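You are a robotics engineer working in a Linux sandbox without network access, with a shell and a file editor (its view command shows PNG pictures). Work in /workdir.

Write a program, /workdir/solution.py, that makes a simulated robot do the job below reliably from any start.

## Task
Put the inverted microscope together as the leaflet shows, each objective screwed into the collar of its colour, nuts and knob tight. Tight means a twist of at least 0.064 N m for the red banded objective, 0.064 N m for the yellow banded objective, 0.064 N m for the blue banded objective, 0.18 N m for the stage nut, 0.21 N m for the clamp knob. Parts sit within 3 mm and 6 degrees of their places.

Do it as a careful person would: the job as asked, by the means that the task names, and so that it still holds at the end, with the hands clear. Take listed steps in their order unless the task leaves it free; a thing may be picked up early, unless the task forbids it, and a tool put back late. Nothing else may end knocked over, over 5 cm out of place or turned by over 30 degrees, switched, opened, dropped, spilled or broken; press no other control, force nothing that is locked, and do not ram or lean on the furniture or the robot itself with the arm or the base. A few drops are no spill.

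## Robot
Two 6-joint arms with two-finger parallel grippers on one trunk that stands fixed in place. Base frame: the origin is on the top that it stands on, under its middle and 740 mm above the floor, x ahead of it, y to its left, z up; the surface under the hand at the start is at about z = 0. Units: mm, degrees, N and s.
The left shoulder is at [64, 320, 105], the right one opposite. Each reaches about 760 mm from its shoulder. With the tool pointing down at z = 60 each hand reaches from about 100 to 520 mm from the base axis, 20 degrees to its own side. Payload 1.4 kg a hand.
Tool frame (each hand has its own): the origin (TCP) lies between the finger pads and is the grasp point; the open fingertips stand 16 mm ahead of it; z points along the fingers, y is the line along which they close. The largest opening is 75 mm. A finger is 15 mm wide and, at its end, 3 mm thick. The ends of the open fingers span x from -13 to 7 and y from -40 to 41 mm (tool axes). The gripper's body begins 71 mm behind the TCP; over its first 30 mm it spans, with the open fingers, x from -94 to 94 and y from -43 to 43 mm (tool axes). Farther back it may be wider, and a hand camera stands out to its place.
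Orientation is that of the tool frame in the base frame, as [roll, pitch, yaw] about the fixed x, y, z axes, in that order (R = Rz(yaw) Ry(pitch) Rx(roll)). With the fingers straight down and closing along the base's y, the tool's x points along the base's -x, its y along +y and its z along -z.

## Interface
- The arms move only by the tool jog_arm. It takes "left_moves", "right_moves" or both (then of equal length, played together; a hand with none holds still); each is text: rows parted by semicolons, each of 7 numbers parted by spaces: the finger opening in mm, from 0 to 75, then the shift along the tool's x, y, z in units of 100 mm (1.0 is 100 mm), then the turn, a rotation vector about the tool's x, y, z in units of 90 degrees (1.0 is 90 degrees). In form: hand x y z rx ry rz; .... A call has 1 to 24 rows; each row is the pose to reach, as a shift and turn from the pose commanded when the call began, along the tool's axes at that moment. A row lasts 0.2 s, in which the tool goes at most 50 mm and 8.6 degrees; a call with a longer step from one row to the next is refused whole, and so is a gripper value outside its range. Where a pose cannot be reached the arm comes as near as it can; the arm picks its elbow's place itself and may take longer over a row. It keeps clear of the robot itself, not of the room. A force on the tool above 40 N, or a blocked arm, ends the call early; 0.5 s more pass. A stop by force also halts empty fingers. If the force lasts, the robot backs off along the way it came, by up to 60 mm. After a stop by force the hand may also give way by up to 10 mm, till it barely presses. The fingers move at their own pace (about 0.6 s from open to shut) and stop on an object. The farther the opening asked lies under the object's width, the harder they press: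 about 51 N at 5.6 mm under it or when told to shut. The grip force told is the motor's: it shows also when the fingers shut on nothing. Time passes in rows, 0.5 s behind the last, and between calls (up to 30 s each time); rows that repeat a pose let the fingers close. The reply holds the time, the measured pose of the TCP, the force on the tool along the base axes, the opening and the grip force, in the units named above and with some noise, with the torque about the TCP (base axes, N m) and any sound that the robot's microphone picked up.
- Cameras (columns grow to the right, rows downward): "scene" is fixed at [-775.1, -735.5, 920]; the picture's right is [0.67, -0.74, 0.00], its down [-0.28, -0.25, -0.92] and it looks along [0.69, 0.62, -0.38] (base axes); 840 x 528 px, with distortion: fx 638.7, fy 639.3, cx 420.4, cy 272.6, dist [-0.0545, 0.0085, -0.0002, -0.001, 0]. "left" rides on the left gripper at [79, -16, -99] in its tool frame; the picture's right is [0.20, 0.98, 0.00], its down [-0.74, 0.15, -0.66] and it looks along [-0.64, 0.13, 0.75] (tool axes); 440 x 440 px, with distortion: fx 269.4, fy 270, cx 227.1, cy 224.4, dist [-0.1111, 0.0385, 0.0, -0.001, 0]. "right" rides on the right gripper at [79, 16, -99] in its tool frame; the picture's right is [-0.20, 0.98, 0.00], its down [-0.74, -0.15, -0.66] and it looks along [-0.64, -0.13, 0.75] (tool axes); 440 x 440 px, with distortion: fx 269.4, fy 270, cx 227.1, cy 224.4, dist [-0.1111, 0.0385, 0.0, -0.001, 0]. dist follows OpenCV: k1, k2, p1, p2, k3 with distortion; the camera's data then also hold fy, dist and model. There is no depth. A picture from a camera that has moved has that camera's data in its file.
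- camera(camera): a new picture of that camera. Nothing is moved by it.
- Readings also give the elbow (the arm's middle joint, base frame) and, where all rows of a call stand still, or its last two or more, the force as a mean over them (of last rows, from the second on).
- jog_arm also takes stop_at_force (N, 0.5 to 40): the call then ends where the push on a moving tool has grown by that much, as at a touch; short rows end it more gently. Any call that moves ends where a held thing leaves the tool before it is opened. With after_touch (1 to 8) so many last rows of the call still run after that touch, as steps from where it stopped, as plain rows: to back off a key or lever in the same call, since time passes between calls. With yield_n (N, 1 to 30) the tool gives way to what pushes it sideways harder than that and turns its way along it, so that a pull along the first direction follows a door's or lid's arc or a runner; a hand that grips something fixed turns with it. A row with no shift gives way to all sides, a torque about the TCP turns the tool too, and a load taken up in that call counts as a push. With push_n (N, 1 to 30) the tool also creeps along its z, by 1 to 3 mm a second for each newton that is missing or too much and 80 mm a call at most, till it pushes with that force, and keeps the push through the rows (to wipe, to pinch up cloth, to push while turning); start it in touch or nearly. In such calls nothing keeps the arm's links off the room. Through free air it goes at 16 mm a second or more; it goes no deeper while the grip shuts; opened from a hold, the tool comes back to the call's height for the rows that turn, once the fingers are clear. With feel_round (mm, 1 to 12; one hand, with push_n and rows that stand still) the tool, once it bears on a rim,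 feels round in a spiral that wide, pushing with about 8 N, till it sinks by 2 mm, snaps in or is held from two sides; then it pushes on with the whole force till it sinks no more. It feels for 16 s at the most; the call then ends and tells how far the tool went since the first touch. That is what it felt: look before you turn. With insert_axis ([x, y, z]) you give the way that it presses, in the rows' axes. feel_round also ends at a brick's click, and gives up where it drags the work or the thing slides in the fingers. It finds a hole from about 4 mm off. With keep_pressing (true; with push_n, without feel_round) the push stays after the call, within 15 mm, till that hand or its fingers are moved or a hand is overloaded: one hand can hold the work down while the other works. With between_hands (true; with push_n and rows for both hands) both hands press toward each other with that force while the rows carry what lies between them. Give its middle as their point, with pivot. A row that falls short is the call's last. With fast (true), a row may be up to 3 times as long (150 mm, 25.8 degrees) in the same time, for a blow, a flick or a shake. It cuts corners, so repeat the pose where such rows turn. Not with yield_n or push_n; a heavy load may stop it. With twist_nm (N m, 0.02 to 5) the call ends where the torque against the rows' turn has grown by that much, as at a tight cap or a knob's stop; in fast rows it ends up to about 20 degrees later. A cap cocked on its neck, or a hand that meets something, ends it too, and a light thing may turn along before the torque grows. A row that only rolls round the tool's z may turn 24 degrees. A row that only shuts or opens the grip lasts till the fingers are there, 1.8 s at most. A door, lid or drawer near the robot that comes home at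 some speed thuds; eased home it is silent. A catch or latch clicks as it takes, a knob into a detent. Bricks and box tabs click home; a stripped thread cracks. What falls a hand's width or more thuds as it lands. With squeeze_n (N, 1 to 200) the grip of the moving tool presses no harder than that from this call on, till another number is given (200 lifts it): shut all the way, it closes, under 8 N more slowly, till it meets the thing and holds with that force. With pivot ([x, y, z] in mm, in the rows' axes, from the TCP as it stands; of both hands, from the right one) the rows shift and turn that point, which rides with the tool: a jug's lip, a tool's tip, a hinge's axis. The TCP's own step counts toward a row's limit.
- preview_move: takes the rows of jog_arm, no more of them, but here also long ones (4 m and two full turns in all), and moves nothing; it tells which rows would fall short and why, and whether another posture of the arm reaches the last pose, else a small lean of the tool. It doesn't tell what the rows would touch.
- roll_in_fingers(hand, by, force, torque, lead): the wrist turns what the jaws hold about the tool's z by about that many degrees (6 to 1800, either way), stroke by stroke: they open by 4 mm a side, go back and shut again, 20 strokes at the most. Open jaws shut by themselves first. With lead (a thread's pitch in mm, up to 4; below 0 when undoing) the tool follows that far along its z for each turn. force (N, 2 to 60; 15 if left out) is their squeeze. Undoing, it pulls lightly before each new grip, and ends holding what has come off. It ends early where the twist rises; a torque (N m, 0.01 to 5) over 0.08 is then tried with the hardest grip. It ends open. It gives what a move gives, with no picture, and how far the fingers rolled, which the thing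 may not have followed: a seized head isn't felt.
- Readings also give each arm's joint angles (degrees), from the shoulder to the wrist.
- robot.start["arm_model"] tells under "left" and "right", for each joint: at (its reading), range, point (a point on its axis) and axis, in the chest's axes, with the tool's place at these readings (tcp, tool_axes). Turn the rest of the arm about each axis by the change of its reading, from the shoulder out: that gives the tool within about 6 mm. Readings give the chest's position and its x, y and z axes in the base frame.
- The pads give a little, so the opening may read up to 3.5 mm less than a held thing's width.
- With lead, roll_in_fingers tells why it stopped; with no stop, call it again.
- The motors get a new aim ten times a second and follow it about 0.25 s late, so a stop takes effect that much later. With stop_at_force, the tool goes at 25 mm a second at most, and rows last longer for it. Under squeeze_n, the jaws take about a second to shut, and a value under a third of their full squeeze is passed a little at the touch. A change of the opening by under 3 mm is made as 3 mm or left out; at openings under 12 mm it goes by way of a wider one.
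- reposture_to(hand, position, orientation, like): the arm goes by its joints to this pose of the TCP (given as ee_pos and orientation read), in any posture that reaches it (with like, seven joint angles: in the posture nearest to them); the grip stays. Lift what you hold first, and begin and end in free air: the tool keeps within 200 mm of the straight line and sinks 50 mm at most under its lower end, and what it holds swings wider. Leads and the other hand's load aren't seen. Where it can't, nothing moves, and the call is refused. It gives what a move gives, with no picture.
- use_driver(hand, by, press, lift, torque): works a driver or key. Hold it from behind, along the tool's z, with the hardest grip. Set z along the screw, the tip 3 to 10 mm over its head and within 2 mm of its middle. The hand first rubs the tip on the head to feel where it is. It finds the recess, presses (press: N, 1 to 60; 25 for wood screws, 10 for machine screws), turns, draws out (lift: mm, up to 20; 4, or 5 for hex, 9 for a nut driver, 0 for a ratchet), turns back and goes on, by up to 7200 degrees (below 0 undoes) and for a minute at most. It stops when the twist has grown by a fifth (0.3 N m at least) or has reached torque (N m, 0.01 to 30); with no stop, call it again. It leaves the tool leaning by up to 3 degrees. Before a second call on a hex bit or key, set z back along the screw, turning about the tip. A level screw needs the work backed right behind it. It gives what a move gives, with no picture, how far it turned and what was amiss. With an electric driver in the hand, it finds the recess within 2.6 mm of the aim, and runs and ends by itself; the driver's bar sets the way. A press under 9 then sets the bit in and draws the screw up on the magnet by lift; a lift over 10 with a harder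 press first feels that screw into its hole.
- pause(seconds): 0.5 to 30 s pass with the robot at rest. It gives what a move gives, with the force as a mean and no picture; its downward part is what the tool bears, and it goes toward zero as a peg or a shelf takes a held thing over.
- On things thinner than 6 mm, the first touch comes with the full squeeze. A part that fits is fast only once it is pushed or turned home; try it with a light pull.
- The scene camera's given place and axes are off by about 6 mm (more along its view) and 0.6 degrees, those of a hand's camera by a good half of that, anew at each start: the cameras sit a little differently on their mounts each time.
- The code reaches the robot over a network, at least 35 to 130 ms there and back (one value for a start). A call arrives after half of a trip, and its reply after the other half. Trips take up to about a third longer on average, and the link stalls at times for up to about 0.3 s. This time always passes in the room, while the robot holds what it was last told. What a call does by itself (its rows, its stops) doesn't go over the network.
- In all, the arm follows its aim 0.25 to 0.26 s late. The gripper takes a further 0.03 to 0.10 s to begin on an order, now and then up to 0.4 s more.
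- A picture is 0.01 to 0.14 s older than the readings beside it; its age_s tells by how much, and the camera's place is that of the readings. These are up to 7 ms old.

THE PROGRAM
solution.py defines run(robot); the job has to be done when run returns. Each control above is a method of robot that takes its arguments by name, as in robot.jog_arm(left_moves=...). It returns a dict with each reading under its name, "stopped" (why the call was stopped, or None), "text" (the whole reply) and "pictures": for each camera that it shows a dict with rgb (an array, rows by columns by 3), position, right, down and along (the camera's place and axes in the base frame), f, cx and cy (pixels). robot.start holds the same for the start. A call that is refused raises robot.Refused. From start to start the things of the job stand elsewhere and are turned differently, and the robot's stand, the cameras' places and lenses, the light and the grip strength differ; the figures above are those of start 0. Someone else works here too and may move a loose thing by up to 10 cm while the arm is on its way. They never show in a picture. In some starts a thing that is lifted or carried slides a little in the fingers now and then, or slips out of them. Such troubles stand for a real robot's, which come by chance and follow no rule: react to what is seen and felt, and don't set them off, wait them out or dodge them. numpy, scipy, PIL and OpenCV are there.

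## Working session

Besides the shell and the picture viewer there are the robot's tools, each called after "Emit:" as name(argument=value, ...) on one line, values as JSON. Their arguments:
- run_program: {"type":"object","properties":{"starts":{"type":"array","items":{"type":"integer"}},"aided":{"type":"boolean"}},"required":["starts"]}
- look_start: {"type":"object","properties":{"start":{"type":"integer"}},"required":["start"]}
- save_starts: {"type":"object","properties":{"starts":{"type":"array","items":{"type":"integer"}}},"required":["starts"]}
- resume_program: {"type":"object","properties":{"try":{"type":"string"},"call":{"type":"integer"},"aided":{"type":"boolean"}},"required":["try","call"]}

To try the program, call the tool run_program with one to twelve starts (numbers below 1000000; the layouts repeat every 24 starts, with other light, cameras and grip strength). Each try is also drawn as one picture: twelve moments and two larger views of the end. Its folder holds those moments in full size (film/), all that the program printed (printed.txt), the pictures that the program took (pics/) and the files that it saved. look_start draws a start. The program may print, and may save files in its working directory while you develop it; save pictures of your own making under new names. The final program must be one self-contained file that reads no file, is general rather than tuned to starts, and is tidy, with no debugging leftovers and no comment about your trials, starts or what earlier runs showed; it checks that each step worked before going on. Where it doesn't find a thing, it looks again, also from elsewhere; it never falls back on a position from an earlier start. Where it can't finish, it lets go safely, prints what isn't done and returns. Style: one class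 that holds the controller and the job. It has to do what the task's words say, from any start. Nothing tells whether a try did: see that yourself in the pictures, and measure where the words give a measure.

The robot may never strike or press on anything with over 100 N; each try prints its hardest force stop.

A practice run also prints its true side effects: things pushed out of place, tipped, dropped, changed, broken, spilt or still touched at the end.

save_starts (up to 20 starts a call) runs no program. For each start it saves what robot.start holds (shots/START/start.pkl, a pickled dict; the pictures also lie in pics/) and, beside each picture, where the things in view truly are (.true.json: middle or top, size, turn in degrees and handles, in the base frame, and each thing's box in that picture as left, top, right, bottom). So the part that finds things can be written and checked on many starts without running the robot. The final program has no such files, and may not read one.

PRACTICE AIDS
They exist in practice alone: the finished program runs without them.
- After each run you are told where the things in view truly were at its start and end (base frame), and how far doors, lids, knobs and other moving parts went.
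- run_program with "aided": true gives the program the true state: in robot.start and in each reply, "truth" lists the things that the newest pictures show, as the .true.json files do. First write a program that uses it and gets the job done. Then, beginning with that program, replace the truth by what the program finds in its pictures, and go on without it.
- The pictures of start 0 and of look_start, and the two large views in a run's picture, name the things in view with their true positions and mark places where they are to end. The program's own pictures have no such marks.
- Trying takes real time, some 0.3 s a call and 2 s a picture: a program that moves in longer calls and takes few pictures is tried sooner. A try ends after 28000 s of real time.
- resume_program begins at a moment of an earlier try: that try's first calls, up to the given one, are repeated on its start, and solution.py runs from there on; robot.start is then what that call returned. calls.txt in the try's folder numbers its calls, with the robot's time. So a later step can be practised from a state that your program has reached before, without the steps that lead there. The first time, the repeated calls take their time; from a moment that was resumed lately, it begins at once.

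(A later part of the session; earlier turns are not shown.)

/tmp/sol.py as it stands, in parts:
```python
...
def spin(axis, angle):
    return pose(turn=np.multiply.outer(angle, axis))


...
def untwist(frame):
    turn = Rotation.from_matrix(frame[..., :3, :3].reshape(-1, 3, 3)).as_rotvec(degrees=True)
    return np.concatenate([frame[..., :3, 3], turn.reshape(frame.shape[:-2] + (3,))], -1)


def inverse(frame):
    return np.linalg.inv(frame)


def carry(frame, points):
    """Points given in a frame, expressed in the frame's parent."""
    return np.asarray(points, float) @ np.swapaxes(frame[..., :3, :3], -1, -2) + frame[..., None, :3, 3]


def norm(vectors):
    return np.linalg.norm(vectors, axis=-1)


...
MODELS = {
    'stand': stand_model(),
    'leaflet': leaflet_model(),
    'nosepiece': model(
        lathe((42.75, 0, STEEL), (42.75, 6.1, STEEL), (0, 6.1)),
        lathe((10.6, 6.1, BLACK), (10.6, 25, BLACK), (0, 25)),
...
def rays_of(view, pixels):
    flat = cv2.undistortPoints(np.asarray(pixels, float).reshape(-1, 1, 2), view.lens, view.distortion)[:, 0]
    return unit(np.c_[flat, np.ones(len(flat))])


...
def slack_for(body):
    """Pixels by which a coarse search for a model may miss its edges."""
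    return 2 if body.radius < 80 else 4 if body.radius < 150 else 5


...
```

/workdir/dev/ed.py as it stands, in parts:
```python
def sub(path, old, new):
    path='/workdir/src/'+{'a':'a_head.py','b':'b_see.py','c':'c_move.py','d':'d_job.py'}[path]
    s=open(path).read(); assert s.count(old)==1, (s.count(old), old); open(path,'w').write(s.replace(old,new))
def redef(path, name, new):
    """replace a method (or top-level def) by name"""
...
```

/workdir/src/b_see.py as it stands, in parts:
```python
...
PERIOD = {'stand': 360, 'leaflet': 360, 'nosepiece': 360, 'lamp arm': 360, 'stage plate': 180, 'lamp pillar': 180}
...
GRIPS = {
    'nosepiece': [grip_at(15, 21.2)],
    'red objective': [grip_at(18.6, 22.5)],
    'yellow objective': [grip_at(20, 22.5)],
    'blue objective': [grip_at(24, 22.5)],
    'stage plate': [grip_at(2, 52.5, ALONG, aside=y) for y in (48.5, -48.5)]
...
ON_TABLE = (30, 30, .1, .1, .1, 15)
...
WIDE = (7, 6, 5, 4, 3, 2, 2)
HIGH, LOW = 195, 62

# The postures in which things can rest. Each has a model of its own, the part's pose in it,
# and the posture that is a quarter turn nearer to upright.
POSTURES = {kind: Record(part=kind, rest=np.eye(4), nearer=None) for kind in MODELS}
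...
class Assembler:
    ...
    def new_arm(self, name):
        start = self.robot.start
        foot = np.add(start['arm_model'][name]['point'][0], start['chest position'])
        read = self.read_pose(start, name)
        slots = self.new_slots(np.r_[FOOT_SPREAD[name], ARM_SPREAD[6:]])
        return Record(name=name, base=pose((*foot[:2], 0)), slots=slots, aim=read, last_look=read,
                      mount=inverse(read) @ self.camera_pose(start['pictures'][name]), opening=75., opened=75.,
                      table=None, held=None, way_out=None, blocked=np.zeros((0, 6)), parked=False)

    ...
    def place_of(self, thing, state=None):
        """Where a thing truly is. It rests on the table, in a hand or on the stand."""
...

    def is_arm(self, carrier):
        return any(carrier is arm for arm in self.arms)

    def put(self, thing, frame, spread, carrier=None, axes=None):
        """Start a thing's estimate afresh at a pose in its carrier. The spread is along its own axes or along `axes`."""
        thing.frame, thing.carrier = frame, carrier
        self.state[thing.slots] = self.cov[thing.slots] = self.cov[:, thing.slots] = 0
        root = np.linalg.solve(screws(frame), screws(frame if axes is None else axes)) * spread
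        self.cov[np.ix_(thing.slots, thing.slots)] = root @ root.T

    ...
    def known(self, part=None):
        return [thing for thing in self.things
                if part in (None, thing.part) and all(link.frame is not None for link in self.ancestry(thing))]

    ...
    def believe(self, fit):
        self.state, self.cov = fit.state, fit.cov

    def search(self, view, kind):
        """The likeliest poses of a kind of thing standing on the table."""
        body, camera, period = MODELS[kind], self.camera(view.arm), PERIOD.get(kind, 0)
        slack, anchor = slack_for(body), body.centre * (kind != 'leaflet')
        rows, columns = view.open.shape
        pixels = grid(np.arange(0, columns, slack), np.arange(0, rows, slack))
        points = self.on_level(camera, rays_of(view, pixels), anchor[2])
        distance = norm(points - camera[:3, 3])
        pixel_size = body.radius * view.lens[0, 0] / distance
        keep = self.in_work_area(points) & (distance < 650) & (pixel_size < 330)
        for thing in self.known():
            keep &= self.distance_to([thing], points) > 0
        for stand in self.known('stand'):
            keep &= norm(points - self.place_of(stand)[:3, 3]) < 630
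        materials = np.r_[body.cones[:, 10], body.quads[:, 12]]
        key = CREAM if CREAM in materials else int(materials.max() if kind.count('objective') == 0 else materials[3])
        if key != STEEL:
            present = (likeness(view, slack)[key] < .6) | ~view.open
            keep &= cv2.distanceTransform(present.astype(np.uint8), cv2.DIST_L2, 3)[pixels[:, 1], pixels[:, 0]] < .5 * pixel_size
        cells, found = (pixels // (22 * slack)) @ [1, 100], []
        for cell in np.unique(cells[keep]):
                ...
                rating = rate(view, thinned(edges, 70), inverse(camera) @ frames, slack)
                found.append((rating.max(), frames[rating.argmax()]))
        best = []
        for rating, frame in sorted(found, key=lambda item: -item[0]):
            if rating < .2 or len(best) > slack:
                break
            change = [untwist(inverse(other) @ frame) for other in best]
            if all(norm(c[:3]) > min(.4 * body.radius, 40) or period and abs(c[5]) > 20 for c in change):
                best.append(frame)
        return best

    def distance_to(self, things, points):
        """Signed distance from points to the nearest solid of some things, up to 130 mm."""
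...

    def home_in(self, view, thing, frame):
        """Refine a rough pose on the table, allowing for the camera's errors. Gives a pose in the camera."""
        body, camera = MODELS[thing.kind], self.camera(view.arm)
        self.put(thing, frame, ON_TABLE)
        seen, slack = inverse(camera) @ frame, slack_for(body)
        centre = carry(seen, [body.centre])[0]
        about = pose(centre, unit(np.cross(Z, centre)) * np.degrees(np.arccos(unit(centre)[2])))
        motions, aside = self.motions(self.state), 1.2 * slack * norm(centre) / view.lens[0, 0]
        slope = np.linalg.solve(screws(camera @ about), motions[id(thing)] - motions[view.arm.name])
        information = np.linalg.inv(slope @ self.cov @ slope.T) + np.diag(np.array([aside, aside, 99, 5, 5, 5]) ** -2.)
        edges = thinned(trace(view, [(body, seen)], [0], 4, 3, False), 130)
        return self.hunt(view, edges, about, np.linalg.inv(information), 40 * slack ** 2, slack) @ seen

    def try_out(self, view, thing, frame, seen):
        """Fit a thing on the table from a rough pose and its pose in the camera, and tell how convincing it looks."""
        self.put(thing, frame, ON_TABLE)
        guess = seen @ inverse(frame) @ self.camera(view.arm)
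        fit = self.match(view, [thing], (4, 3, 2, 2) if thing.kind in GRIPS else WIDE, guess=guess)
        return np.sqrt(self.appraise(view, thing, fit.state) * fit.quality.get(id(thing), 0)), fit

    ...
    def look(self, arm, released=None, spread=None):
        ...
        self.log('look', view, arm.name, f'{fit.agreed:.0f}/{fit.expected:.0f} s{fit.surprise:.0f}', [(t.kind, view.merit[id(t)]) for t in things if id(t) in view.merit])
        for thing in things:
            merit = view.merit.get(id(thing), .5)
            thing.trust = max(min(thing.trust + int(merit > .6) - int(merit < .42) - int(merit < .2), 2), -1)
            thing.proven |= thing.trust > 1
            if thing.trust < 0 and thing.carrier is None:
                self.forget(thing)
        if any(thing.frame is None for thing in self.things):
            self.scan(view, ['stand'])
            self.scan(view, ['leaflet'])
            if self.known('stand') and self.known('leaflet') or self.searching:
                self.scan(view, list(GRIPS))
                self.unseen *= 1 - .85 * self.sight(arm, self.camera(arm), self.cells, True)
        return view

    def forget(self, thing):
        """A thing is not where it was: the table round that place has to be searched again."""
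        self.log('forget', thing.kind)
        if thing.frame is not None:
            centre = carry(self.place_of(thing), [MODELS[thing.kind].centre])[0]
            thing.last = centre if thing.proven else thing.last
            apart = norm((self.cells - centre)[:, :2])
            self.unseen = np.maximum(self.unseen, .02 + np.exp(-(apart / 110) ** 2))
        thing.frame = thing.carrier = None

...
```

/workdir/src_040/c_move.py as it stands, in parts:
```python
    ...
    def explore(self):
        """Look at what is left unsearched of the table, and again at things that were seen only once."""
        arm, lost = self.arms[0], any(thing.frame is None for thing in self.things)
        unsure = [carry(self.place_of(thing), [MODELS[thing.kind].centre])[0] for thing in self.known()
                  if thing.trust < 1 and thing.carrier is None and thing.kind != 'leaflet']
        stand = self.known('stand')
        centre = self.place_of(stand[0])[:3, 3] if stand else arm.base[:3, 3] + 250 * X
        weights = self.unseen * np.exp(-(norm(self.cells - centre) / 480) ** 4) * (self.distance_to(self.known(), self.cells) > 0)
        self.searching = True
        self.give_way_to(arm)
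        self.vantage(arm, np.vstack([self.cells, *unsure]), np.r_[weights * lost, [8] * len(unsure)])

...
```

```bash
cd /workdir; sed -n 1,230p src/d_job.py
```

```text
    # ------------------------------------------------------------ choosing grips

    def strain(self, arm, tools, axis, rise, gap, things):
        """How awkward each of some hand poses is, with its approach along an axis; infinite where impossible."""
        poses = shift(axis, np.array([0, .3, 1]) * rise) @ tools[..., None, :, :]
        joints, spare = self.joints_for(arm, poses)
        spare, room = spare.min(-1), np.zeros(poses.shape[:-2])
        if (spare > 2).any():
            room[spare > 2] = self.room(arm, joints[spare > 2], gap, things, -8)
        room = np.minimum(room.min(-1), room[..., -1] - 6)
        cost = 40 / np.clip(spare, 2, 20) + 40 / np.clip(room, 1, 10) + abs(joints[..., 0, 4:]) @ [1 / 10, 1 / 30]
        return np.where(room > 1.2, cost + 12 * (arm.name == 'right'), np.inf)

    def others(self, *things):
        return [other for other in self.known() if not any(other is thing for thing in things)]

    def plan(self, thing, start, seat, clear=RISE, without=()):
        """The best arm and grip to take a part from one pose to another. The cost is infinite if there is none."""
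        others, period, top = self.others(thing, *without), PERIOD.get(thing.kind), 2 * MODELS[thing.kind].centre[2]
        seats = seat @ spin(Z, np.arange(0, 360, period or 15))
        plans = []
        for arm in self.arms:
            for style in GRIPS[thing.kind]:
                grips, skew, rise = grip_poses(style, PITCHES), spin(Z, style.skew), max(RISE, top + 15 - style.tip)
                taking = self.strain(arm, start @ skew @ grips, start[:3, 2], rise, style.gap, others)
                tools = seats @ grips[:, :None if period else 1, None]
                giving = self.strain(arm, tools, seat[:3, 2], clear, min(style.width + 10, 75), others)
                cost = taking[..., None] + giving + PITCHES[:, None, None] / 7 + style.handicap
                pitch, turn, which = np.unravel_index(cost.argmin(), cost.shape)
                plans.append(Record(cost=cost.min(), arm=arm, style=style, grip=skew @ grips[pitch, turn], gap=style.gap,
                                    rise=rise, pitch=PITCHES[pitch],
                                    seated=inverse(seat) @ tools[pitch, turn if period else 0, which]))
        return min(plans, key=lambda plan: plan.cost)

    def plan_strokes(self, thing):
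        """The arm and grip for turning a screwed part, and the longest stroke that they allow."""
        style, plans = GRIPS[thing.kind][0], []
        grips, gap = grip_poses(style, PITCHES), style.width + 10
        for arm in self.arms:
            strain = self.strain(arm, self.place_of(thing) @ grips, Z, 25, gap, self.others(thing))
            sweeps = np.maximum.accumulate([np.roll(strain, k, -1) for k in range(15)], 0)
            cost = sweeps + (400 / (np.arange(15) - .9).clip(.1))[:, None, None] + PITCHES[:, None] / 7
            count, pitch, turn = np.unravel_index(cost.argmin(), cost.shape)
            plans.append(Record(cost=cost.min(), arm=arm, style=style, grip=grips[pitch, turn], gap=gap, rise=25,
                                pitch=PITCHES[pitch], stroke=15 * count))
        return min(plans, key=lambda plan: plan.cost)

    def plan_tipping(self, thing, start):
        """The arm and grip for a fallen part that lean halfway toward where it is to be tipped."""
        style, pitches, posture = GRIPS[thing.kind][0], np.array([50, 45, -35, -40]), POSTURES[thing.kind]
        grips, plans = grip_poses(style, pitches), []
        from_top = (inverse(posture.rest) @ grips)[..., 2, 2] < 0
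        for arm in self.arms:
            cost = self.strain(arm, start @ grips, Z, RISE, style.gap, self.others(thing))
            cost[~from_top & (posture.nearer == thing.part)] = np.inf
            pitch, turn = np.unravel_index(cost.argmin(), cost.shape)
            plans.append(Record(cost=cost.min(), arm=arm, style=style, grip=grips[pitch, turn], gap=style.gap, rise=RISE,
                                pitch=pitches[pitch]))
        return min(plans, key=lambda plan: plan.cost)

    def free_spots(self, thing, arm):
        """Poses for a part on free table in front of an arm, the roomiest first."""
        body, first = MODELS[thing.kind], -80 if arm.name == 'left' else -10
        heading, reach, turn = self.random.uniform((first, 200, 0), (80, 480, 360), (4000, 3)).T
        spots = arm.base @ spin(Z, heading) @ shift(X, reach) @ spin(Z, turn) @ pose(-body.centre * [1, 1, 0])
        points = carry(spots, cover(body, np.eye(4))[:, :3])
        room = np.minimum.reduce([self.distance_to(self.others(thing), points), norm(points[..., :2]) - 110,
                                  norm((points - arm.base[:3, 3])[..., :2]) - 130]).min(1)
        return spots[np.argsort(-room)[:(room > 25).sum()]]

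    # ------------------------------------------------------------ picking up

    def confirm(self, arm, thing):
        """Look at a thing again, and give it up if it is not where it was."""
        kind, before = thing.kind, self.place_of(thing)
        merit = self.look(arm).merit.get(id(thing), .5)
        if merit < (.45 if thing.carrier is None else .25) and thing.frame is not None and thing.trust < 2:
            self.forget(thing)
        change = untwist(inverse(before) @ self.place_of(thing))
        if thing.kind != kind or norm(change[:3]) > 12 or norm(change[3:]) > 10:
            raise RuntimeError(f'the {kind} has been moved')

    def reach_for(self, thing, plan):
        """Put the open fingers round a part."""
        arm = plan.arm
        self.give_way_to(arm)
        for count in range(9):
            if self.doubt(arm, self.place_of(thing) @ plan.grip, thing) < max(4, 2 * count - 2):
                break
            points = np.array([self.place_of(other)[:3, 3] for other in self.known()])
            self.vantage(arm, points, np.exp(-norm(points - self.place_of(thing)[:3, 3]) / 150))
        else:
            raise RuntimeError(f'the {arm.name} camera finds nothing to go by')
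        arm.opening = plan.gap
        self.travel(arm, self.place_of(thing) @ shift(Z, plan.rise) @ plan.grip)
        arm.entry, arm.way_out = self.tool(arm), self.place_of(thing)[:3, 2]
        for height in (2, 0, 0):
            if height or norm(self.pad_offset(thing, plan)[:3]) > 1.6:
                if height:
                    self.confirm(arm, thing)
                arm.aim = arm.read
                if self.slide(arm, self.place_of(thing) @ shift(Z, height) @ plan.grip, stop_at_force=15):
                    raise RuntimeError(f'the fingers met something beside the {thing.kind}')
                if height:
                    self.confirm(arm, thing)

    def pad_offset(self, thing, plan):
        """From the pads to where they should be on a part."""
        return untwist(inverse(self.tool(plan.arm) @ PAD) @ self.place_of(thing) @ plan.grip @ PAD)

    def take(self, thing, plan):
        arm, style = plan.arm, plan.style
        self.log('plan', thing.kind, arm.name, 'cost', plan.cost, 'pitch', plan.pitch, 'width', style.width, 'skew', style.skew, self.joints_for(arm, self.place_of(thing) @ plan.grip)[0].round())
        self.reach_for(thing, plan)
        self.set_fingers(arm, 0, style.squeeze)
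        offset = self.pad_offset(thing, plan)
        self.log('gripped', arm.gap, style.width, offset, self.robot.last[arm.name + '_gripper_force'])
        if not -5 - style.squash < arm.gap - style.width < 3:
            self.set_fingers(arm, plan.gap)
            raise RuntimeError(f'the fingers missed the {thing.kind}')
        in_hand = PAD @ twist(offset * [1, 0, 1, 0, 1, 0]) @ inverse(plan.grip @ PAD) @ spin(Z, style.skew)
        self.put(thing, in_hand, (2, .3, .6, .7, 1.5, .7), arm, PAD @ spin(Y, plan.pitch))
        arm.held, arm.width, arm.least_gap, thing.trust = thing, style.width, style.width - 6 - style.squash, 0
        self.back_off(arm, plan.rise)
        self.look(arm)
        thing.trust, thing.proven = 2, True
        self.log('in hand', self.pad_offset(thing, plan), arm.gap, arm.force)

    # ------------------------------------------------------------ putting on

    def seat_of(self, step):
        return self.place_of(self.fitted[step.host]) @ step.seat if step.host else step.seat

    def miss(self, thing, step):
        """A part's offset from its seat, leaving out turns that make no difference."""
        offset = inverse(self.seat_of(step)) @ self.place_of(thing)
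        return untwist(offset @ spin(Z, -idle_turn(thing.kind, offset)))

    def hand_for(self, arm, step, height, plan=None):
        """The pose of a hand that holds its part at some height over the seat."""
        seat, in_hand = self.seat_of(step), inverse(self.tool(arm)) @ self.place_of(arm.held)
        offset = plan.seated @ in_hand if plan else inverse(seat) @ self.place_of(arm.held)
        return seat @ pose(height * Z, idle_turn(step.kind, offset) * Z) @ step.tilt @ inverse(in_hand)

    def line_up(self, arm, step):
        """Bring a held part right over its seat, and look at both."""
        self.slide(arm, self.hand_for(arm, step, step.depth + 7), stop_at_force=15)
        self.look(arm)
        arm.aim = arm.aim @ twist(untwist(inverse(arm.aim) @ arm.read) / 2)
        self.log('lined', self.miss(arm.held, step))

    def insert(self, arm, step):
        """Lower a held part into its seat. Where it bears on a rim, lift it and try a little to the side."""
        thing = arm.held
        for attempt in range(14):
            self.line_up(arm, step)
            seat = self.seat_of(step)
            depthwise = unit(np.cross(np.cross(seat[:3, 2], (self.place_of(thing) - self.camera(arm))[:3, 3]), seat[:3, 2]))
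            aside = seat[:3, :3] @ spin(Z, 137.5 * attempt)[:3, 0] * np.sqrt(max(attempt - 1, 0)) * .7
            aside = pose(aside + depthwise * (.6 * aside @ depthwise - UNDERSHOOT.get(thing.kind, 0)))
            self.slide(arm, aside @ self.hand_for(arm, step, step.depth + 2.5), .06, hold=1)
            self.log('  above', self.miss(thing, step), arm.force)
            arm.aim, idle = arm.read, arm.force
            self.creep(arm, aside @ self.hand_for(arm, step, step.depth - 4))
            self.log('pecked', aside[:3, 3], self.miss(thing, step), arm.force)
            if self.miss(thing, step)[2] < step.depth - 1.8 and self.press_home(arm, step, aside, idle):
                return
            self.back_off(arm, step.depth + 7 - self.miss(thing, step)[2])
        raise RuntimeError(f'the {step.name} does not find its seat')

    def press_home(self, arm, step, aside, idle):
        """Push a part that has entered its seat on in short steps, until it is seen to be down.

        The hand gives way to side forces, and nothing that is wedged is forced.
        The long pillar, once it is well in, is left to slide home by its weight.
        """
        thing, axis = arm.held, self.seat_of(step)[:3, 2]
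        for _ in range(int(step.depth / 3) + 8):
            push = (arm.force - idle) @ axis
            side = arm.force - idle - push * axis
            give = pose(unit(side) * np.clip(.3 * (norm(side) - 2), 0, 2.5))
            if self.miss(thing, step)[2] < step.rest + .5 or push > 9:
                merit, miss = self.look(arm).merit.get(id(thing), .5), self.miss(thing, step)
                self.log('seen', self.miss(thing, step))
                if merit < .3 or norm(miss[:2]) > 4.5 or step.depth > 15 and miss[2] > step.depth - 8:
                    break
                allowed = np.interp(push, (9, 22), (1.7, np.clip((step.depth - step.rest) / 2, 1.7, 3)))
                if miss[2] < step.rest + allowed or step.kind == 'lamp pillar':
                    return True
                if push > 25 or norm(miss[3:5]) > 4 and step.kind != 'eyecup':
                    break
            self.creep(arm, give @ aside @ self.hand_for(arm, step, max(self.miss(thing, step)[2] - 5, step.rest - 2)))
            self.log('pressed', self.miss(thing, step), arm.force - idle, untwist(inverse(arm.read) @ arm.aim))
        return False

    def place(self, thing, step, plan):
        """Carry a held part to its seat or to a spot on the table, and let go of it there."""
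        arm = plan.arm
        self.travel(arm, self.hand_for(arm, step, step.clear, plan))
        self.look(arm)
        arm.aim, arm.entry, arm.way_out = arm.read, self.tool(arm), self.seat_of(step)[:3, 2]
        self.log('CK', step.name, 'brought')
        if step.host:
            self.insert(arm, step)
        else:
            self.line_up(arm, step)
            self.slide(arm, self.hand_for(arm, step, -2.5), .06, stop_at_force=15)
        self.settle(thing, step, step.rest, self.miss(thing, step)[5])
        arm.held = None
        self.let_go(arm, arm.width, max(step.clear, 25))
        self.inspect(arm, thing, step, step.rest)

    def settle(self, thing, step, height, turn=0):
        """Take a part to rest in its seat, and allow for all under it having shifted."""
        seated, lean = step.seat @ pose(height * Z, turn * Z), LEAN.get(thing.kind, .25)
        self.put(thing, seated, (.25, .25, 1.2, lean, lean, 1.5) if step.host else ON_TABLE, self.fitted.get(step.host))
        for link in self.ancestry(thing.carrier):
            lean = LEAN.get(link.kind, .1) / 2
            self.loosen(link, (.15, .15, .3 * (link.carrier is not None), lean, lean, .1 + lean), link.frame)

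    def let_go(self, arm, width, rise):
        self.slide(arm, self.tool(arm), hold=0)
        self.set_fingers(arm, width + 10)
        self.back_off(arm, rise)

    def inspect(self, arm, thing, step, height):
        """Look whether a part that was let go rests in its seat or nearby; in doubt, look from elsewhere too."""
        top = carry(self.seat_of(step), [MODELS[thing.kind].centre * [1, 1, 2]])
        for attempt in range(3):
```

```bash
cd /workdir; sed -n 231,446p src/d_job.py; cat dev/tail.py
```

```text
            if attempt:
                self.vantage(arm, top, [1])
                self.settle(thing, step, height)
            for spread in ((0, 0, max(3, step.depth / 5), 0, 0, 1) if step.host else (3, 3, 0, 0, 0, 3), (4, 4, 4, 4, 4, 2)):
                merit = self.look(arm, thing, spread).merit.get(id(thing), .4)
                if merit > .45 or thing.frame is None:
                    break
            self.log('inspected', thing.frame is not None and self.miss(thing, step), merit)
            if merit > .45 and (not step.host or self.sits(thing, step, height)):
                return
        if merit < .3 and not thing.tight:
            self.forget(thing)
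            thing.fell = True
            raise RuntimeError(f'the {step.name} has left its seat')
        if step.host and not self.sits(thing, step, height):
            raise RuntimeError(f'the {step.name} does not sit well')

    def sits(self, thing, step, height):
        miss = self.miss(thing, step)
        return norm(miss[:2]) < 2.5 and miss[2] < max(height + 2.2, 3.2 * bool(step.twist)) and norm(miss[3:]) < 5.5

    # ------------------------------------------------------------ screwing

    def screw(self, thing, step):
        """Turn a part home, stroke by stroke, until the wrist measures well over the torque that makes it tight."""
        plan = self.plan_strokes(thing)
        self.log('strokes', plan.arm.name, plan.cost, 'pitch', plan.pitch, 'stroke', plan.stroke)
        if not np.isfinite(plan.cost):
            raise RuntimeError(f'there is no room to turn the {step.name}')
        arm, width = plan.arm, plan.style.width
        self.reach_for(thing, plan)
        height = self.miss(thing, step)[2]
        start = spin(Z, idle_turn(step.kind, inverse(self.seat_of(step)) @ self.place_of(thing))) @ plan.grip

        def sweep(begin, end, drop, **options):
            turns = np.linspace(begin, end, 3 + int(abs(end - begin) / 6))
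            way = self.reading_for(arm, self.seat_of(step) @ shift(Z, height - drop) @ spin(Z, -turns) @ start)
            stopped = self.follow(arm, np.array([arm.aim, *way[1:]]), **options)
            offset = inverse(self.seat_of(step)) @ self.tool(arm) @ inverse(start)
            return stopped, (60 - idle_turn(step.kind, offset)) % 360 - 60

        total, enough = 0, step.twist + .15
        for count in range(int(600 * step.rest / step.lead / plan.stroke) + 5):
            arm.opening, far = width - 4, height > 1.2 + step.lead * plan.stroke / 360
            stopped, turned = sweep(0, plan.stroke - 12, 1, pace=2 if far else 1.2, hold=0, fast=bool(far),
                                    twist_nm=.6 * step.twist + (.15 if far else .05))
            total += turned
            self.log('stroke', count, round(total), height, (inverse(self.seat_of(step)) @ self.tool(arm) @ inverse(start))[:3, 3], arm.force, arm.torque[2], arm.gap)
            if arm.gap < width - 3.3:
                raise RuntimeError(f'the fingers missed the {step.name}')
            if stopped:
                arm.opening, nudge, torques = 0, 1.2 + 14 * step.twist, [0]
                for angle in np.arange(turned, min(turned + 11 * nudge, plan.stroke), nudge):
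                    turned = sweep(angle, angle + nudge, 0, hold=2)[1]
                    torques = [torques[-1], arm.torque[2]]
                    self.log('   tighten', turned, arm.torque)
                    if (sum(torques) + min(torques)) / 3 > enough:
                        self.log('CK', step.name, 'tight')
                        self.let_go(arm, width, 25)
                        thing.tight = True
                        return self.inspect(arm, thing, step, 0)
                enough = max(enough - .02 * (not far), step.twist + .08)
            drop = min(step.lead * turned / 360, max(height, 0))
            height -= drop
            thing.frame = thing.frame @ shift(Z, -drop)
            arm.opening = width + 10
            sweep(turned, 0, 0, pace=2.4, hold=1, fast=True)
            if count % 3 == 2:
                self.loosen(thing, (0, 0, 1, 0, 0, 0), thing.frame)
                self.look(arm)
                arm.aim, height = arm.read, self.miss(thing, step)[2]
                self.log('  seen', self.miss(thing, step))
        raise RuntimeError(f'the {step.name} does not come tight')

    # ------------------------------------------------------------ the whole job

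    def move_aside(self, thing, planner, limit=np.inf):
        """Move a part to the free spot from which a planner finds it easiest to go on, if that costs less than a limit."""
        here, spots = self.place_of(thing), self.free_spots(thing, self.arms[0])[:180:3]
        onward = np.array([planner(spot).cost for spot in spots])
        plans = {i: self.plan(thing, here, spots[i]) for i in np.argsort(onward)[:16] if onward[i] < limit - 10}
        best = min(plans, key=lambda i: plans[i].cost + 2 * onward[i], default=None)
        if best is None or plans[best].cost >= limit:
            return False
        self.log('relay', thing.kind, untwist(spots[best]), limit, onward[best])
        self.take(thing, plans[best])
        self.place(thing, table_step(thing.kind, spots[best]), plans[best])
        self.log('CK', thing.kind, 'relayed')
        return True

    def make_room(self, thing):
        """Move aside a loose neighbour that is in the way of a part's grips. Tells whether there was one."""
        def onward(other):
            return lambda start: self.plan(other, start, start) if norm((start - here)[:3, 3]) > 150 else Record(cost=np.inf)

        here = self.place_of(thing)
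        loose = [other for other in self.others(thing) if other.carrier is None and other.kind in GRIPS]
        plan = self.plan(thing, here, here, without=loose)
        if np.isinf(plan.cost):
            return False
        near = [other for other in loose if norm((self.place_of(other) - here)[:3, 3]) < 250]
        alone = [other for other in near if np.isfinite(self.plan(thing, here, here, without=[other]).cost)]
        jointly = [other for other in near if np.isinf(self.strain(plan.arm, (here @ plan.grip)[None], Z, plan.rise, plan.gap, [other]))]
        return any(self.move_aside(other, onward(other)) for other in alone + jointly)

    def relay(self, thing, planner):
        """The plan that a planner makes for a part. If that is awkward, the part or its neighbours are first moved."""
        for _ in range(4):
            plan = planner(self.place_of(thing))
            if plan.cost > 60 and self.move_aside(thing, planner, plan.cost):
                plan = planner(self.place_of(thing))
            if np.isfinite(plan.cost):
                return plan
            here = self.place_of(thing)
            if np.isinf(self.plan(thing, here, here).cost) and not self.make_room(thing):
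                break
        raise RuntimeError(f'there is no grip for the {thing.kind}')

    def stand_up(self, thing):
        """Tip a fallen part by a quarter turn toward upright, and put it on the table again."""
        plan = self.relay(thing, lambda start: self.plan_tipping(thing, start))
        self.take(thing, plan)
        part = inverse(self.tool(plan.arm)) @ self.place_of(thing) @ POSTURES[thing.kind].rest
        thing.kind = POSTURES[thing.kind].nearer
        frames = part @ spin(Z, [0] if thing.kind == thing.part else np.arange(360)) @ inverse(POSTURES[thing.kind].rest)
        self.put(thing, frames[frames[:, 2, 2].argmin()], (1, .3, 1, .7, 2, .7), plan.arm, PAD)
        self.set_down(plan.arm)
        self.log('CK', thing.kind, 'tipped')

    def fit(self, step):
        """Do one step of the leaflet, going on from wherever its part is now."""
        def candidates():
            return [thing for thing in self.known(step.kind) if not any(thing is done for done in self.fitted.values())]

        for count in range(25):
            settled = all(thing.frame is not None for thing in self.things) and any(thing.trust > 0 for thing in candidates())
            if candidates() and self.known('stand') and (settled or count > 4):
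                break
            for thing in self.things:
                thing.fell |= thing.frame is None and count > 5
            self.explore()
        if not candidates():
            raise RuntimeError(f'the {step.name} cannot be found')
        thing = max(candidates(), key=lambda thing: (thing.carrier is not None, thing.trust, thing.kind == thing.part))
        while thing.kind != thing.part:
            self.stand_up(thing)
        if not (thing.tight or self.sits(thing, step, step.rest)):
            plan = self.relay(thing, lambda start: self.plan(thing, start, self.seat_of(step), step.clear))
            self.take(thing, plan)
            self.place(thing, step, plan)
        if step.twist:
            self.log('CK', step.name, 'on thread')
            self.screw(thing, step)
        self.fitted[step.name] = thing
        self.log('CK', step.name, 'done')

    def set_down(self, arm):
        """Put a held part on a near and roomy spot that its grip allows, as level as it allows."""
        thing, others = arm.held, self.others(arm.held)
        spots, grip = self.free_spots(thing, arm)[:600], inverse(self.place_of(thing)) @ self.tool(arm)
        crowding = 800 / self.distance_to(others, carry(spots, cover(MODELS[thing.kind], np.eye(4))[:, :3])).min(1)
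        for angle in sorted(range(-60, 61, 5), key=abs):
            step, tilt = table_step(thing.kind, None), pose(turn=angle * grip[:3, 1])
            step.tilt = shift(Z, max(0, -cover(MODELS[thing.kind], tilt)[:, 2].min())) @ tilt
            tools = spots @ step.tilt @ grip
            cost = self.strain(arm, tools, Z, RISE, arm.width + 10, others)
            if np.isfinite(cost).any():
                cost += 200 / np.clip(self.room(arm, self.joints_for(arm, tools)[0], arm.width + 10, others, -99), 1, 40)
                step.seat = spots[np.argmin(cost + crowding + norm(tools[:, :3, 3] - self.tool(arm)[:3, 3]) / 30)]
                self.log('set down', angle, cost.min())
                return self.place(thing, step, Record(arm=arm, seated=grip))
        raise RuntimeError(f'there is no place to put the {thing.kind} down')

    def recover(self):
        """Get both hands empty and into free air."""
        self.note(self.robot.pause(seconds=1))
        for arm in self.arms:
            arm.aim = arm.read
            self.check_load(arm)
            if not arm.held and not arm.parked:
                self.set_fingers(arm, max(arm.opening, arm.gap + 10 * (arm.opening < arm.gap)))
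            if arm.way_out is not None:
                self.back_off(arm, 10 + max((arm.entry - self.tool(arm))[:3, 3] @ arm.way_out, 10))
            if arm.held:
                self.set_down(arm)

    def persist(self, action, *arguments, tries=8):
        """Do something, recovering from mishaps between tries. Tells whether it was done."""
        for attempt in range(tries):
            try:
                if attempt:
                    self.recover()
                action(*arguments)
                return True
            except (RuntimeError, ValueError, self.robot.Refused) as trouble:
                self.log('CK', 'TROUBLE', trouble)
                print(f'Trouble: {trouble}.')
        return False

    def withdraw(self):
        for arm in self.arms:
            self.park(arm)

    def assemble(self):
        if self.fitted or self.persist(self.survey):
            for step in STEPS:
                if step.name not in self.fitted and not self.persist(self.fit, step):
                    break
        self.persist(self.recover, tries=2)
        self.persist(self.withdraw)
        undone = [step.name for step in STEPS if step.name not in self.fitted]
        print('Not done: ' + ', '.join(undone) + '.' if undone else 'The microscope is put together.')


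def run(robot):
    Assembler(robot).assemble()


# ================= development only =================
import os, pickle, time, traceback
np.set_printoptions(precision=2, suppress=True, linewidth=200)
_print=print
def print(*a,**k):
    with open('log.txt','a') as f: _print(*a,file=f)
class Proxy:
    def __init__(s, robot, n=0):
        s.r=robot; s.start=robot.start; s.Refused=robot.Refused; s.n=n; s.t=robot.start.get('t',0); s.replies=[]
    def __getattr__(s, name):
        def call(**kw):
            o=getattr(s.r,name)(**kw); s.n+=1; s.t=o.get('t',s.t); s.last=o
            s.replies.append((s.n,name,kw,{k:v for k,v in o.items() if k!='pictures'}))
            ex=[x for x in o['text'].split('\n') if x.strip() and not x.startswith(('stops so far','left_','right_','t:','chest','left joints','right joints'))]
            if name!='camera' and (ex or o['stopped']): print(f'   [{s.n}] TEXT',[x[:110] for x in ex] or o['stopped'])
            return o
        return call
def overlay_(A,view,scale=2):
    im=cv2.resize((np.clip(view.image/np.percentile(view.image[:250],95)*.85,0,1)**.8*255).astype('uint8'),None,fx=scale,fy=scale,interpolation=cv2.INTER_CUBIC)
    sc=A.scene(view.arm,A.state); e=trace(view,sc,range(len(sc)),4)
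    for u in (e.pixel+.5)*scale-.5: cv2.circle(im,(int(u[0]*16),int(u[1]*16)),12,(255,0,255),-1,cv2.LINE_AA,4)
    return np.ascontiguousarray(im[:400*scale][::-1,::-1,::-1])
def dump_(A,path):
    d={k:v for k,v in vars(A).items() if k!='robot'}
    for arm in A.arms:
        if hasattr(arm,'view'): arm.view.maps={}
    pickle.dump((A.robot.n,d),open(path,'wb'))
LOOKS=[]; SHORT={k:(p.part.split()[0] if 'objective' in k else p.part.split()[-1])+('' if k==p.part else '~' if 'its' in k else '^') for k,p in POSTURES.items()}
def log_(A,*w):
    n=A.robot.n
    if w[0]=='look':
        os.makedirs('ov',exist_ok=True); cv2.imwrite(f'ov/{n:04d}.jpg',overlay_(A,w[1]),[1,88]); v=w[1]; w=w[:1]+w[2:]
        LOOKS.append(dict(n=n,arm=v.arm.name,gap=v.arm.gap,cam=A.camera(v.arm),tool=A.tool(v.arm),read=v.arm.read,things=[(t.kind,A.place_of(t),'hand' if A.is_arm(t.carrier) else t.carrier and t.carrier.kind,v.merit.get(id(t))) for t in A.known()]))
    if w[:2]==('CK','TROUBLE') and isinstance(w[2],ValueError): print(traceback.format_exc()[-700:])
    if w[0]=='CK':
        os.makedirs('ck',exist_ok=True); dump_(A,f'ck/{n}.pkl')
    w=[' '.join(f'{SHORT[k]}{round(100*m)}' for k,m in x) if isinstance(x,list) and x and isinstance(x[0],tuple) else x for x in w]
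    print(f'[{n} {A.robot.t:.0f}s]',*[round(float(x),2) if isinstance(x,(float,np.floating)) else str(x).replace('\n','') for x in w])
Assembler.log=log_
def run(robot):
    t=time.time(); res=None
    if robot.start.get('t',0)>0 or 'arm_model' not in robot.start:
        L=[l.split() for l in open('/workdir/dev/resume.txt') if l.strip()]; C=[pickle.load(open(l[0],'rb')) for l in L]
        k=np.argmin([sum(norm(a.read[:3,3]-robot.start[a.name+'_ee_pos']) for a in c[1]['arms']) for c in C]); res=L[k]
        n,d=C[k]; A=Assembler.__new__(Assembler); vars(A).update(d); A.robot=Proxy(robot,n); print('resumed',res)
        for th in A.things: vars(th).setdefault('part',th.kind); vars(th).setdefault('fell',False); vars(th).setdefault('last',None); vars(th).setdefault('proven',th.trust>1)
        for a in A.arms: vars(a).setdefault('least_gap',getattr(a,'width',0)-6)
    if not res: A=Assembler(Proxy(robot))
    try:
        if res and len(res)>1: exec(open(res[1]).read(),{**globals(),'A':A})
        elif os.path.exists('/workdir/dev/script.py'): exec(open('/workdir/dev/script.py').read(),{**globals(),'A':A})
        else: A.assemble()
    except Exception: print(traceback.format_exc()[-900:]); _print(traceback.format_exc()[-120:])
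    pickle.dump(A.robot.replies,open('replies.pkl','wb')); dump_(A,'end.pkl'); pickle.dump(LOOKS,open('looks.pkl','wb'))
    for th in A.known(): print('END',th.kind,untwist(A.place_of(th)),th.carrier.kind if th.carrier is not None and not A.is_arm(th.carrier) else '')
    _print('real time',round(time.time()-t),'cpu',round(time.process_time()))
```

```bash
cd /workdir/dev; cat off.py; cat u1.py; cat ed.py; ls -t | head -30; nproc; ls ../runs | tail -30; ls ../shots
```

```text
import sys,pickle,time,os
import numpy as np
np.set_printoptions(precision=2,suppress=True,linewidth=180)
for f in sorted(os.listdir('/workdir/src')):
    if f[0] in 'abcd' and f.endswith('.py'): SRC=globals().get('SRC','')+open('/workdir/src/'+f).read()
open('/tmp/sol.py','w').write(SRC); sys.path.insert(0,'/tmp')
from sol import *
import sol
def overlay(A,view,scale=2,gain=1.3,extra=(),state=None,box=(0,0,440,400),text=''):
    im=cv2.resize((np.clip(view.image/255*gain,0,1)**.8*255).astype('uint8'),None,fx=scale,fy=scale,interpolation=cv2.INTER_CUBIC)
    st=A.state if state is None else state
    sc=A.scene(view.arm,st)+[(MODELS[k],inverse(A.camera(view.arm,st))@T) for k,T in extra]
    e=trace(view,sc,range(len(sc)),3)
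    for u,o in zip((e.pixel+.5)*scale-.5,e.owner): cv2.circle(im,(int(u[0]*16),int(u[1]*16)),12,(255,0,255) if o<len(sc)-len(extra) else (255,255,0),-1,cv2.LINE_AA,4)
    im=np.ascontiguousarray(im[int(box[1]*scale):int(box[3]*scale),int(box[0]*scale):int(box[2]*scale)][::-1,::-1]); cv2.putText(im,text,(3,14),0,.5,(255,255,0)); return im
def save(name,ims,cols=2):
    h=max(i.shape[0] for i in ims); w=max(i.shape[1] for i in ims); M=np.zeros((h*((len(ims)+cols-1)//cols),w*cols,3),'uint8')
    for k,i in enumerate(ims): M[h*(k//cols):h*(k//cols)+i.shape[0],w*(k%cols):w*(k%cols)+i.shape[1]]=i
    cv2.imwrite(name,M[:,:,::-1])
class Fake:
    def __init__(s,start): s.start=start; s.next=start
    def camera(s,camera): return s.next
import json,glob,copy
def rundir(r): return sorted(glob.glob(f'/workdir/runs/{r}*'))[-1]
import functools
@functools.cache
def replies(r): return pickle.load(open(rundir(r)+'/replies.pkl','rb'))
def picfile(r,n):
    cams=[x[0] for x in replies(r) if x[1]=='camera']; fs=sorted(glob.glob(f'{rundir(r)}/pics/*.png'),key=lambda f:int(f.split('/')[-1].split('_')[0]))
    return fs[len(fs)-len(cams)+cams.index(n)]
def shot(r,n):
    f=picfile(r,n); d=json.load(open(f[:-4]+'.json')); d['rgb']=cv2.imread(f)[:,:,::-1]; return {'pictures':{f.split('_')[-1][:-4]:d}}
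def restore(path):
    n,d=pickle.load(open(path,'rb')); A=Assembler.__new__(Assembler); vars(A).update(d); A.robot=Fake(None)
    for t in A.things: vars(t).setdefault('part',t.kind); vars(t).setdefault('fell',False); vars(t).setdefault('last',None); vars(t).setdefault('proven',t.trust>1)
    return A
def _log(A,*w):
    if VERB[0]: print(*[round(float(x),2) if isinstance(x,(float,np.floating)) else ' '.join(f'{k.split()[-1]}{100*m:.0f}' for k,m in x) if isinstance(x,list) and x and isinstance(x[0],tuple) else x for x in w if not isinstance(x,Record)])
VERB=[1]; Assembler.log=_log
def feed(A,r,n):
    """make the next picture be call n of run r"""
    R={x[0]:x for x in replies(r)}; k=max([k for k in R if k<n and 'left_finger_gap' in R[k][3]],default=None)
    if k: A.note(R[k][3])
    A.robot.next=shot(r,n); return A.arms[R[n][2]['camera']=='right']
def merits(A,view): return ' '.join(f"{t.kind}:{100*view.merit[id(t)]:.0f}" for t in A.known() if id(t) in view.merit)
class Done(Exception): pass
class Replay:
    """gives the recorded replies, whatever is asked; raises Done after call `end`"""
    Refused=KeyError
    def __init__(s,r,n,end): s.r,s.n,s.end=r,n,end; s.R={x[0]:x for x in replies(r)}; s.last=[x[3] for x in replies(r) if x[0]<=n and x[1]!='camera'][-1]
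    def jog_arm(s,**k):
        if s.R[s.n+1][1]!='camera': s.n+=1; s.last=s.R[s.n][3]
        return s.last
    pause=jog_arm
    def camera(s,camera):
        while s.R[s.n+1][1]!='camera': s.jog_arm(); s.A.note(s.last)
        s.n+=1
        if s.n>s.end: raise Done
        return shot(s.r,s.n)
def replay(r,ck,end,go=None):
    A=restore(f'{rundir(r)}/ck/{ck}.pkl'); A.robot=Replay(r,ck,end); A.robot.A=A; look=A.look; A.views=[]
    def l(*a,**k): v=look(*a,**k); A.views.append((A.robot.n,v)); return v
    A.look=l
    try: (go or (lambda A:[A.fit(s) for s in STEPS if s.name not in A.fitted]))(A)
    except Done: pass
    return A
def fresh(r,end=10**6):
    """an Assembler at the start of run r, fed by its recorded replies"""
    d=rundir(r); E=pickle.load(open(d+'/end.pkl','rb'))[1]; R=replies(r); first=[x[3] for x in R if x[1]=='jog_arm'][0]
    st=dict(first); st['chest position']=[0,0,0]; st['arm_model']={a.name:{'point':[a.base[:3,3]]} for a in E['arms']}; st['pictures']={}
    for a in E['arms']:
        p=json.load(open(f'{d}/pics/000_{a.name}.json')); st['pictures'][a.name]=p
        T=Assembler.camera_pose(p)@inverse(a.mount); st[a.name+'_ee_pos']=T[:3,3]; st[a.name+'_orientation']=Rotation.from_matrix(T[:3,:3]).as_euler('xyz',degrees=True)
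    rob=Replay.__new__(Replay); rob.r,rob.n,rob.end=r,0,end; rob.R={x[0]:x for x in R}; rob.last=st; rob.start=st
    A=Assembler(rob); rob.A=A; look=A.look; A.views=[]
    def l(*a,**k): v=look(*a,**k); A.views.append((rob.n,v)); return v
    A.look=l; return A
def until(f,*a):
    try: f(*a)
    except Done: pass
from off import *
r='040_start36'
A=fresh(r,8); until(A.survey); print(A.state[A.arms[0].slots[MOUNT]], A.arms[0].table)
A.robot=Fake(None)
for n in (9,11,13,15,17):
    arm=feed(A,r,n); v=A.picture(arm); print(n,'table',v.table,'grain',v.grain)
    for kind in('stand','leaflet'):
        th=[t for t in A.things if t.part==kind][0]
        for f in A.search(v,kind):
            seen=A.home_in(v,th,f); m,fit=A.try_out(v,th,f,seen); print('  ',kind,untwist(f)[[0,1,5]],round(m,2),round(fit.quality.get(id(th),0),2),round(fit.surprise),untwist(A.place_of(th,fit.state))[[0,1,5]],untwist(inverse(A.camera(arm))@A.camera(arm,fit.state))); th.frame=None
def sub(path, old, new):
    path='/workdir/src/'+{'a':'a_head.py','b':'b_see.py','c':'c_move.py','d':'d_job.py'}[path]
    s=open(path).read(); assert s.count(old)==1, (s.count(old), old); open(path,'w').write(s.replace(old,new))
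def redef(path, name, new):
    """replace a method (or top-level def) by name"""
    import re
    path='/workdir/src/'+{'a':'a_head.py','b':'b_see.py','c':'c_move.py','d':'d_job.py'}[path]
    s=open(path).read(); m=re.search(r'^( *)def '+name+r'\(.*?(?=\n\n+ {0,4}(?:def |@|# ---|class |[A-Z_]+ = )|\Z)',s,re.S|re.M); assert m,name
    if new: s=s[:m.start()]+new.strip('\n')+s[m.end():]
    else: s=s[:m.start()]+s[m.end():].lstrip('\n')
    open(path,'w').write(s.rstrip('\n')+'\n')
mc2.py
mcr.pkl
mc.pkl
mc.py
u1.py
off.py
tail.py
resume.txt
go4.py
go3.py
t31.py
p5.py
t30.py
p4.py
t29.py
t28.py
t27.py
t26.py
t25.py
p3.py
t24.py
p2.py
t23.py
p1.py
lock
F
e7.py
t22.py
t21.py
t20.py
2
034_start2
034_start6
034_start7
034_start8
035_start11
035_start13
035_start15
035_start16
035_start17
035_start18
035_start19
035_start3
035_start4
035_start5
036_start3
037_start4
038_start16
039_start15
040_start24
040_start25
040_start26
040_start27
040_start28
040_start30
040_start31
040_start32
040_start33
040_start34
040_start36
040_start38
0
1
10
11
12
13
14
15
16
17
18
19
2
28
3
33
36
4
5
6
7
8
9
```

```bash
cd /workdir/dev; cat > /tmp/e1.py <<'EOF'
from ed import *
sub('b','''    def search(self, view, kind):
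        """The likeliest poses of a kind of thing standing on the table."""
        body, camera, period = MODELS[kind], self.camera(view.arm), PERIOD.get(kind, 0)
''','''    def search(self, view, kind, tilt, level):
        """The likeliest poses of a kind of thing resting at some level, and in a camera that may be tilted."""
        body, camera, period = MODELS[kind], self.camera(view.arm) @ spin(X, tilt), PERIOD.get(kind, 0)
''')
sub('b','''rays_of(view, pixels), anchor[2])''','''rays_of(view, pixels), anchor[2] + level)''')
sub('b','''        for thing in self.known():
            keep &= self.distance_to([thing], points) > 0
''','''        keep &= self.distance_to(self.known(), points) > 0
        if level:
            keep &= self.distance_to(self.known('stand') + self.known('stage plate'), points - (anchor[2] + 2) * Z) < 0
''')
sub('b','''                best.append(frame)
        return best
''','''                best.append(frame)
        return [(frame, inverse(camera) @ frame) for frame in best]
''')
sub('b','''    def home_in(self, view, thing, frame):
        """Refine a rough pose on the table, allowing for the camera's errors. Gives a pose in the camera."""
        body, camera = MODELS[thing.kind], self.camera(view.arm)
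        self.put(thing, frame, ON_TABLE)
        seen, slack = inverse(camera) @ frame, slack_for(body)
''','''    def home_in(self, view, thing, frame, seen):
        """Refine a thing's rough pose in the camera, allowing for the camera's errors."""
        body, camera, slack = MODELS[thing.kind], self.camera(view.arm), slack_for(MODELS[thing.kind])
        self.put(thing, frame, ON_TABLE)
''')
redef('b','scan','''
    def scan(self, view, kinds, tilt=0):
        """Look in a picture for those things of some kinds whose place is not known.

        Things that fell are sought in any posture, and on the stand too.
        """
        def missing(kind):
            return next((thing for thing in self.things if thing.frame is None and thing.part == POSTURES[kind].part
                         and (thing.fell or thing.part == kind)), None)

        finds = []
        for kind in filter(missing, kinds):
            thing = missing(kind)
            thing.kind = kind
            for level in LEVELS if thing.fell and kind in GRIPS else [0]:
                for frame, seen in self.search(view, kind, tilt, level):
                    seen = self.home_in(view, thing, frame, seen)
                    merit, fit = self.try_out(view, thing, frame, seen)
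                    finds.append(Record(merit=merit - .03 * (kind != thing.part) - .05 * (level > 0), kind=kind, frame=frame,
                                        seen=seen, centre=self.centre_of(thing, fit.state)))
                    thing.frame = None
        for find in sorted(finds, key=lambda find: -find.merit):
            thing, room = missing(find.kind), self.distance_to(self.known(), find.centre)
            astray = thing and thing.last is not None and norm((find.centre - thing.last)[:2]) > 250
            if thing and room > 5 and find.merit > (.76 if find.kind == 'leaflet' else .63 if astray else .55):
                thing.kind, thing.trust, thing.proven, view.merit[id(thing)] = find.kind, 0, False, find.merit
                self.believe(self.try_out(view, thing, find.frame, find.seen)[1])
                self.log('FOUND', find.kind, find.merit, untwist(self.place_of(thing))[[0, 1, 2, 5]], [f'{f.kind} {f.merit:.2f}' for f in finds if thing.fell and f.merit > .45])
''')
sub('b','''            self.scan(view, ['stand'])
            self.scan(view, ['leaflet'])
            if self.known('stand') and self.known('leaflet') or self.searching:
''','''            for tilt in (0, 3, -3):
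                self.scan(view, ['stand'], tilt)
            self.scan(view, ['leaflet'] * len(self.known('stand')))
            if self.known('stand') and (self.known('leaflet') or self.searching):
''')
sub('b','''            centre = carry(self.place_of(thing), [MODELS[thing.kind].centre])[0]
            thing.last''','''            centre = self.centre_of(thing)
            thing.last''')
sub('b','''    def is_arm(self, carrier):''','''    def centre_of(self, thing, state=None):
        return carry(self.place_of(thing, state), [MODELS[thing.kind].centre])[0]

    def is_arm(self, carrier):''')
sub('c','''        unsure = [carry(self.place_of(thing), [MODELS[thing.kind].centre])[0] for thing in self.known()
                  if thing.trust < 1 and thing.carrier is None and thing.kind != 'leaflet']''','''        unsure = [self.centre_of(thing) for thing in self.known()
                  if thing.trust < 1 and thing.carrier is None and thing.kind != 'leaflet']''')
sub('b','''HIGH, LOW = 195, 62
''','''HIGH, LOW = 195, 62
LEVELS = (0, 50, 120)
''')
sub('b','''table=None, held=None, way_out=None,''','''table=None, held=None, entry=None, way_out=None,''')
EOF
python3 /tmp/e1.py 2>&1 || PYTHONPATH=. python3 /tmp/e1.py
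sed -i "s/for a in A.arms: vars(a).setdefault('least_gap',getattr(a,'width',0)-6)/for a in A.arms: vars(a).setdefault('least_gap',getattr(a,'width',0)-6); vars(a).setdefault('entry',shift(Z,60)@A.tool(a))/" tail.py
grep -n "entry" tail.py; grep -n "def search" -A28 ../src/b_see.py
```

```text
Traceback (most recent call last):
  File "/tmp/e1.py", line 1, in <module>
    from ed import *
ModuleNotFoundError: No module named 'ed'
49:        for a in A.arms: vars(a).setdefault('least_gap',getattr(a,'width',0)-6); vars(a).setdefault('entry',shift(Z,60)@A.tool(a))
346:    def search(self, view, kind, tilt, level):
347-        """The likeliest poses of a kind of thing resting at some level, and in a camera that may be tilted."""
348-        body, camera, period = MODELS[kind], self.camera(view.arm) @ spin(X, tilt), PERIOD.get(kind, 0)
349-        slack, anchor = slack_for(body), body.centre * (kind != 'leaflet')
350-        rows, columns = view.open.shape
351-        pixels = grid(np.arange(0, columns, slack), np.arange(0, rows, slack))
352-        points = self.on_level(camera, rays_of(view, pixels), anchor[2] + level)
353-        distance = norm(points - camera[:3, 3])
354-        pixel_size = body.radius * view.lens[0, 0] / distance
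355-        keep = self.in_work_area(points) & (distance < 650) & (pixel_size < 330)
356-        keep &= self.distance_to(self.known(), points) > 0
357-        if level:
358-            keep &= self.distance_to(self.known('stand') + self.known('stage plate'), points - (anchor[2] + 2) * Z) < 0
359-        for stand in self.known('stand'):
360-            keep &= norm(points - self.place_of(stand)[:3, 3]) < 630
361-        materials = np.r_[body.cones[:, 10], body.quads[:, 12]]
362-        key = CREAM if CREAM in materials else int(materials.max() if kind.count('objective') == 0 else materials[3])
363-        if key != STEEL:
364-            present = (likeness(view, slack)[key] < .6) | ~view.open
365-            keep &= cv2.distanceTransform(present.astype(np.uint8), cv2.DIST_L2, 3)[pixels[:, 1], pixels[:, 0]] < .5 * pixel_size
366-        cells, found = (pixels // (22 * slack)) @ [1, 100], []
367-        for cell in np.unique(cells[keep]):
368-            spots = points[keep & (cells == cell)]
369-            size = pixel_size[keep & (cells == cell)].mean()
370-            turns = np.arange(0, 30, np.clip(130 * slack / size, 5, 15)) if period else np.zeros(1)
371-            away = (spots.mean(0) - camera[:3, 3]) @ [1, 1j, 0]
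372-            for yaw in np.angle(away, True) + [-45, -15, 15] if kind == 'leaflet' else np.arange(0, period or 1, 30):
373-                frames = pose(spots[:, None], (yaw + turns)[:, None] * Z).reshape(-1, 4, 4) @ pose(-anchor)
374-                middle = pose(spots.mean(0), (yaw + turns.mean()) * Z) @ pose(-anchor)
```

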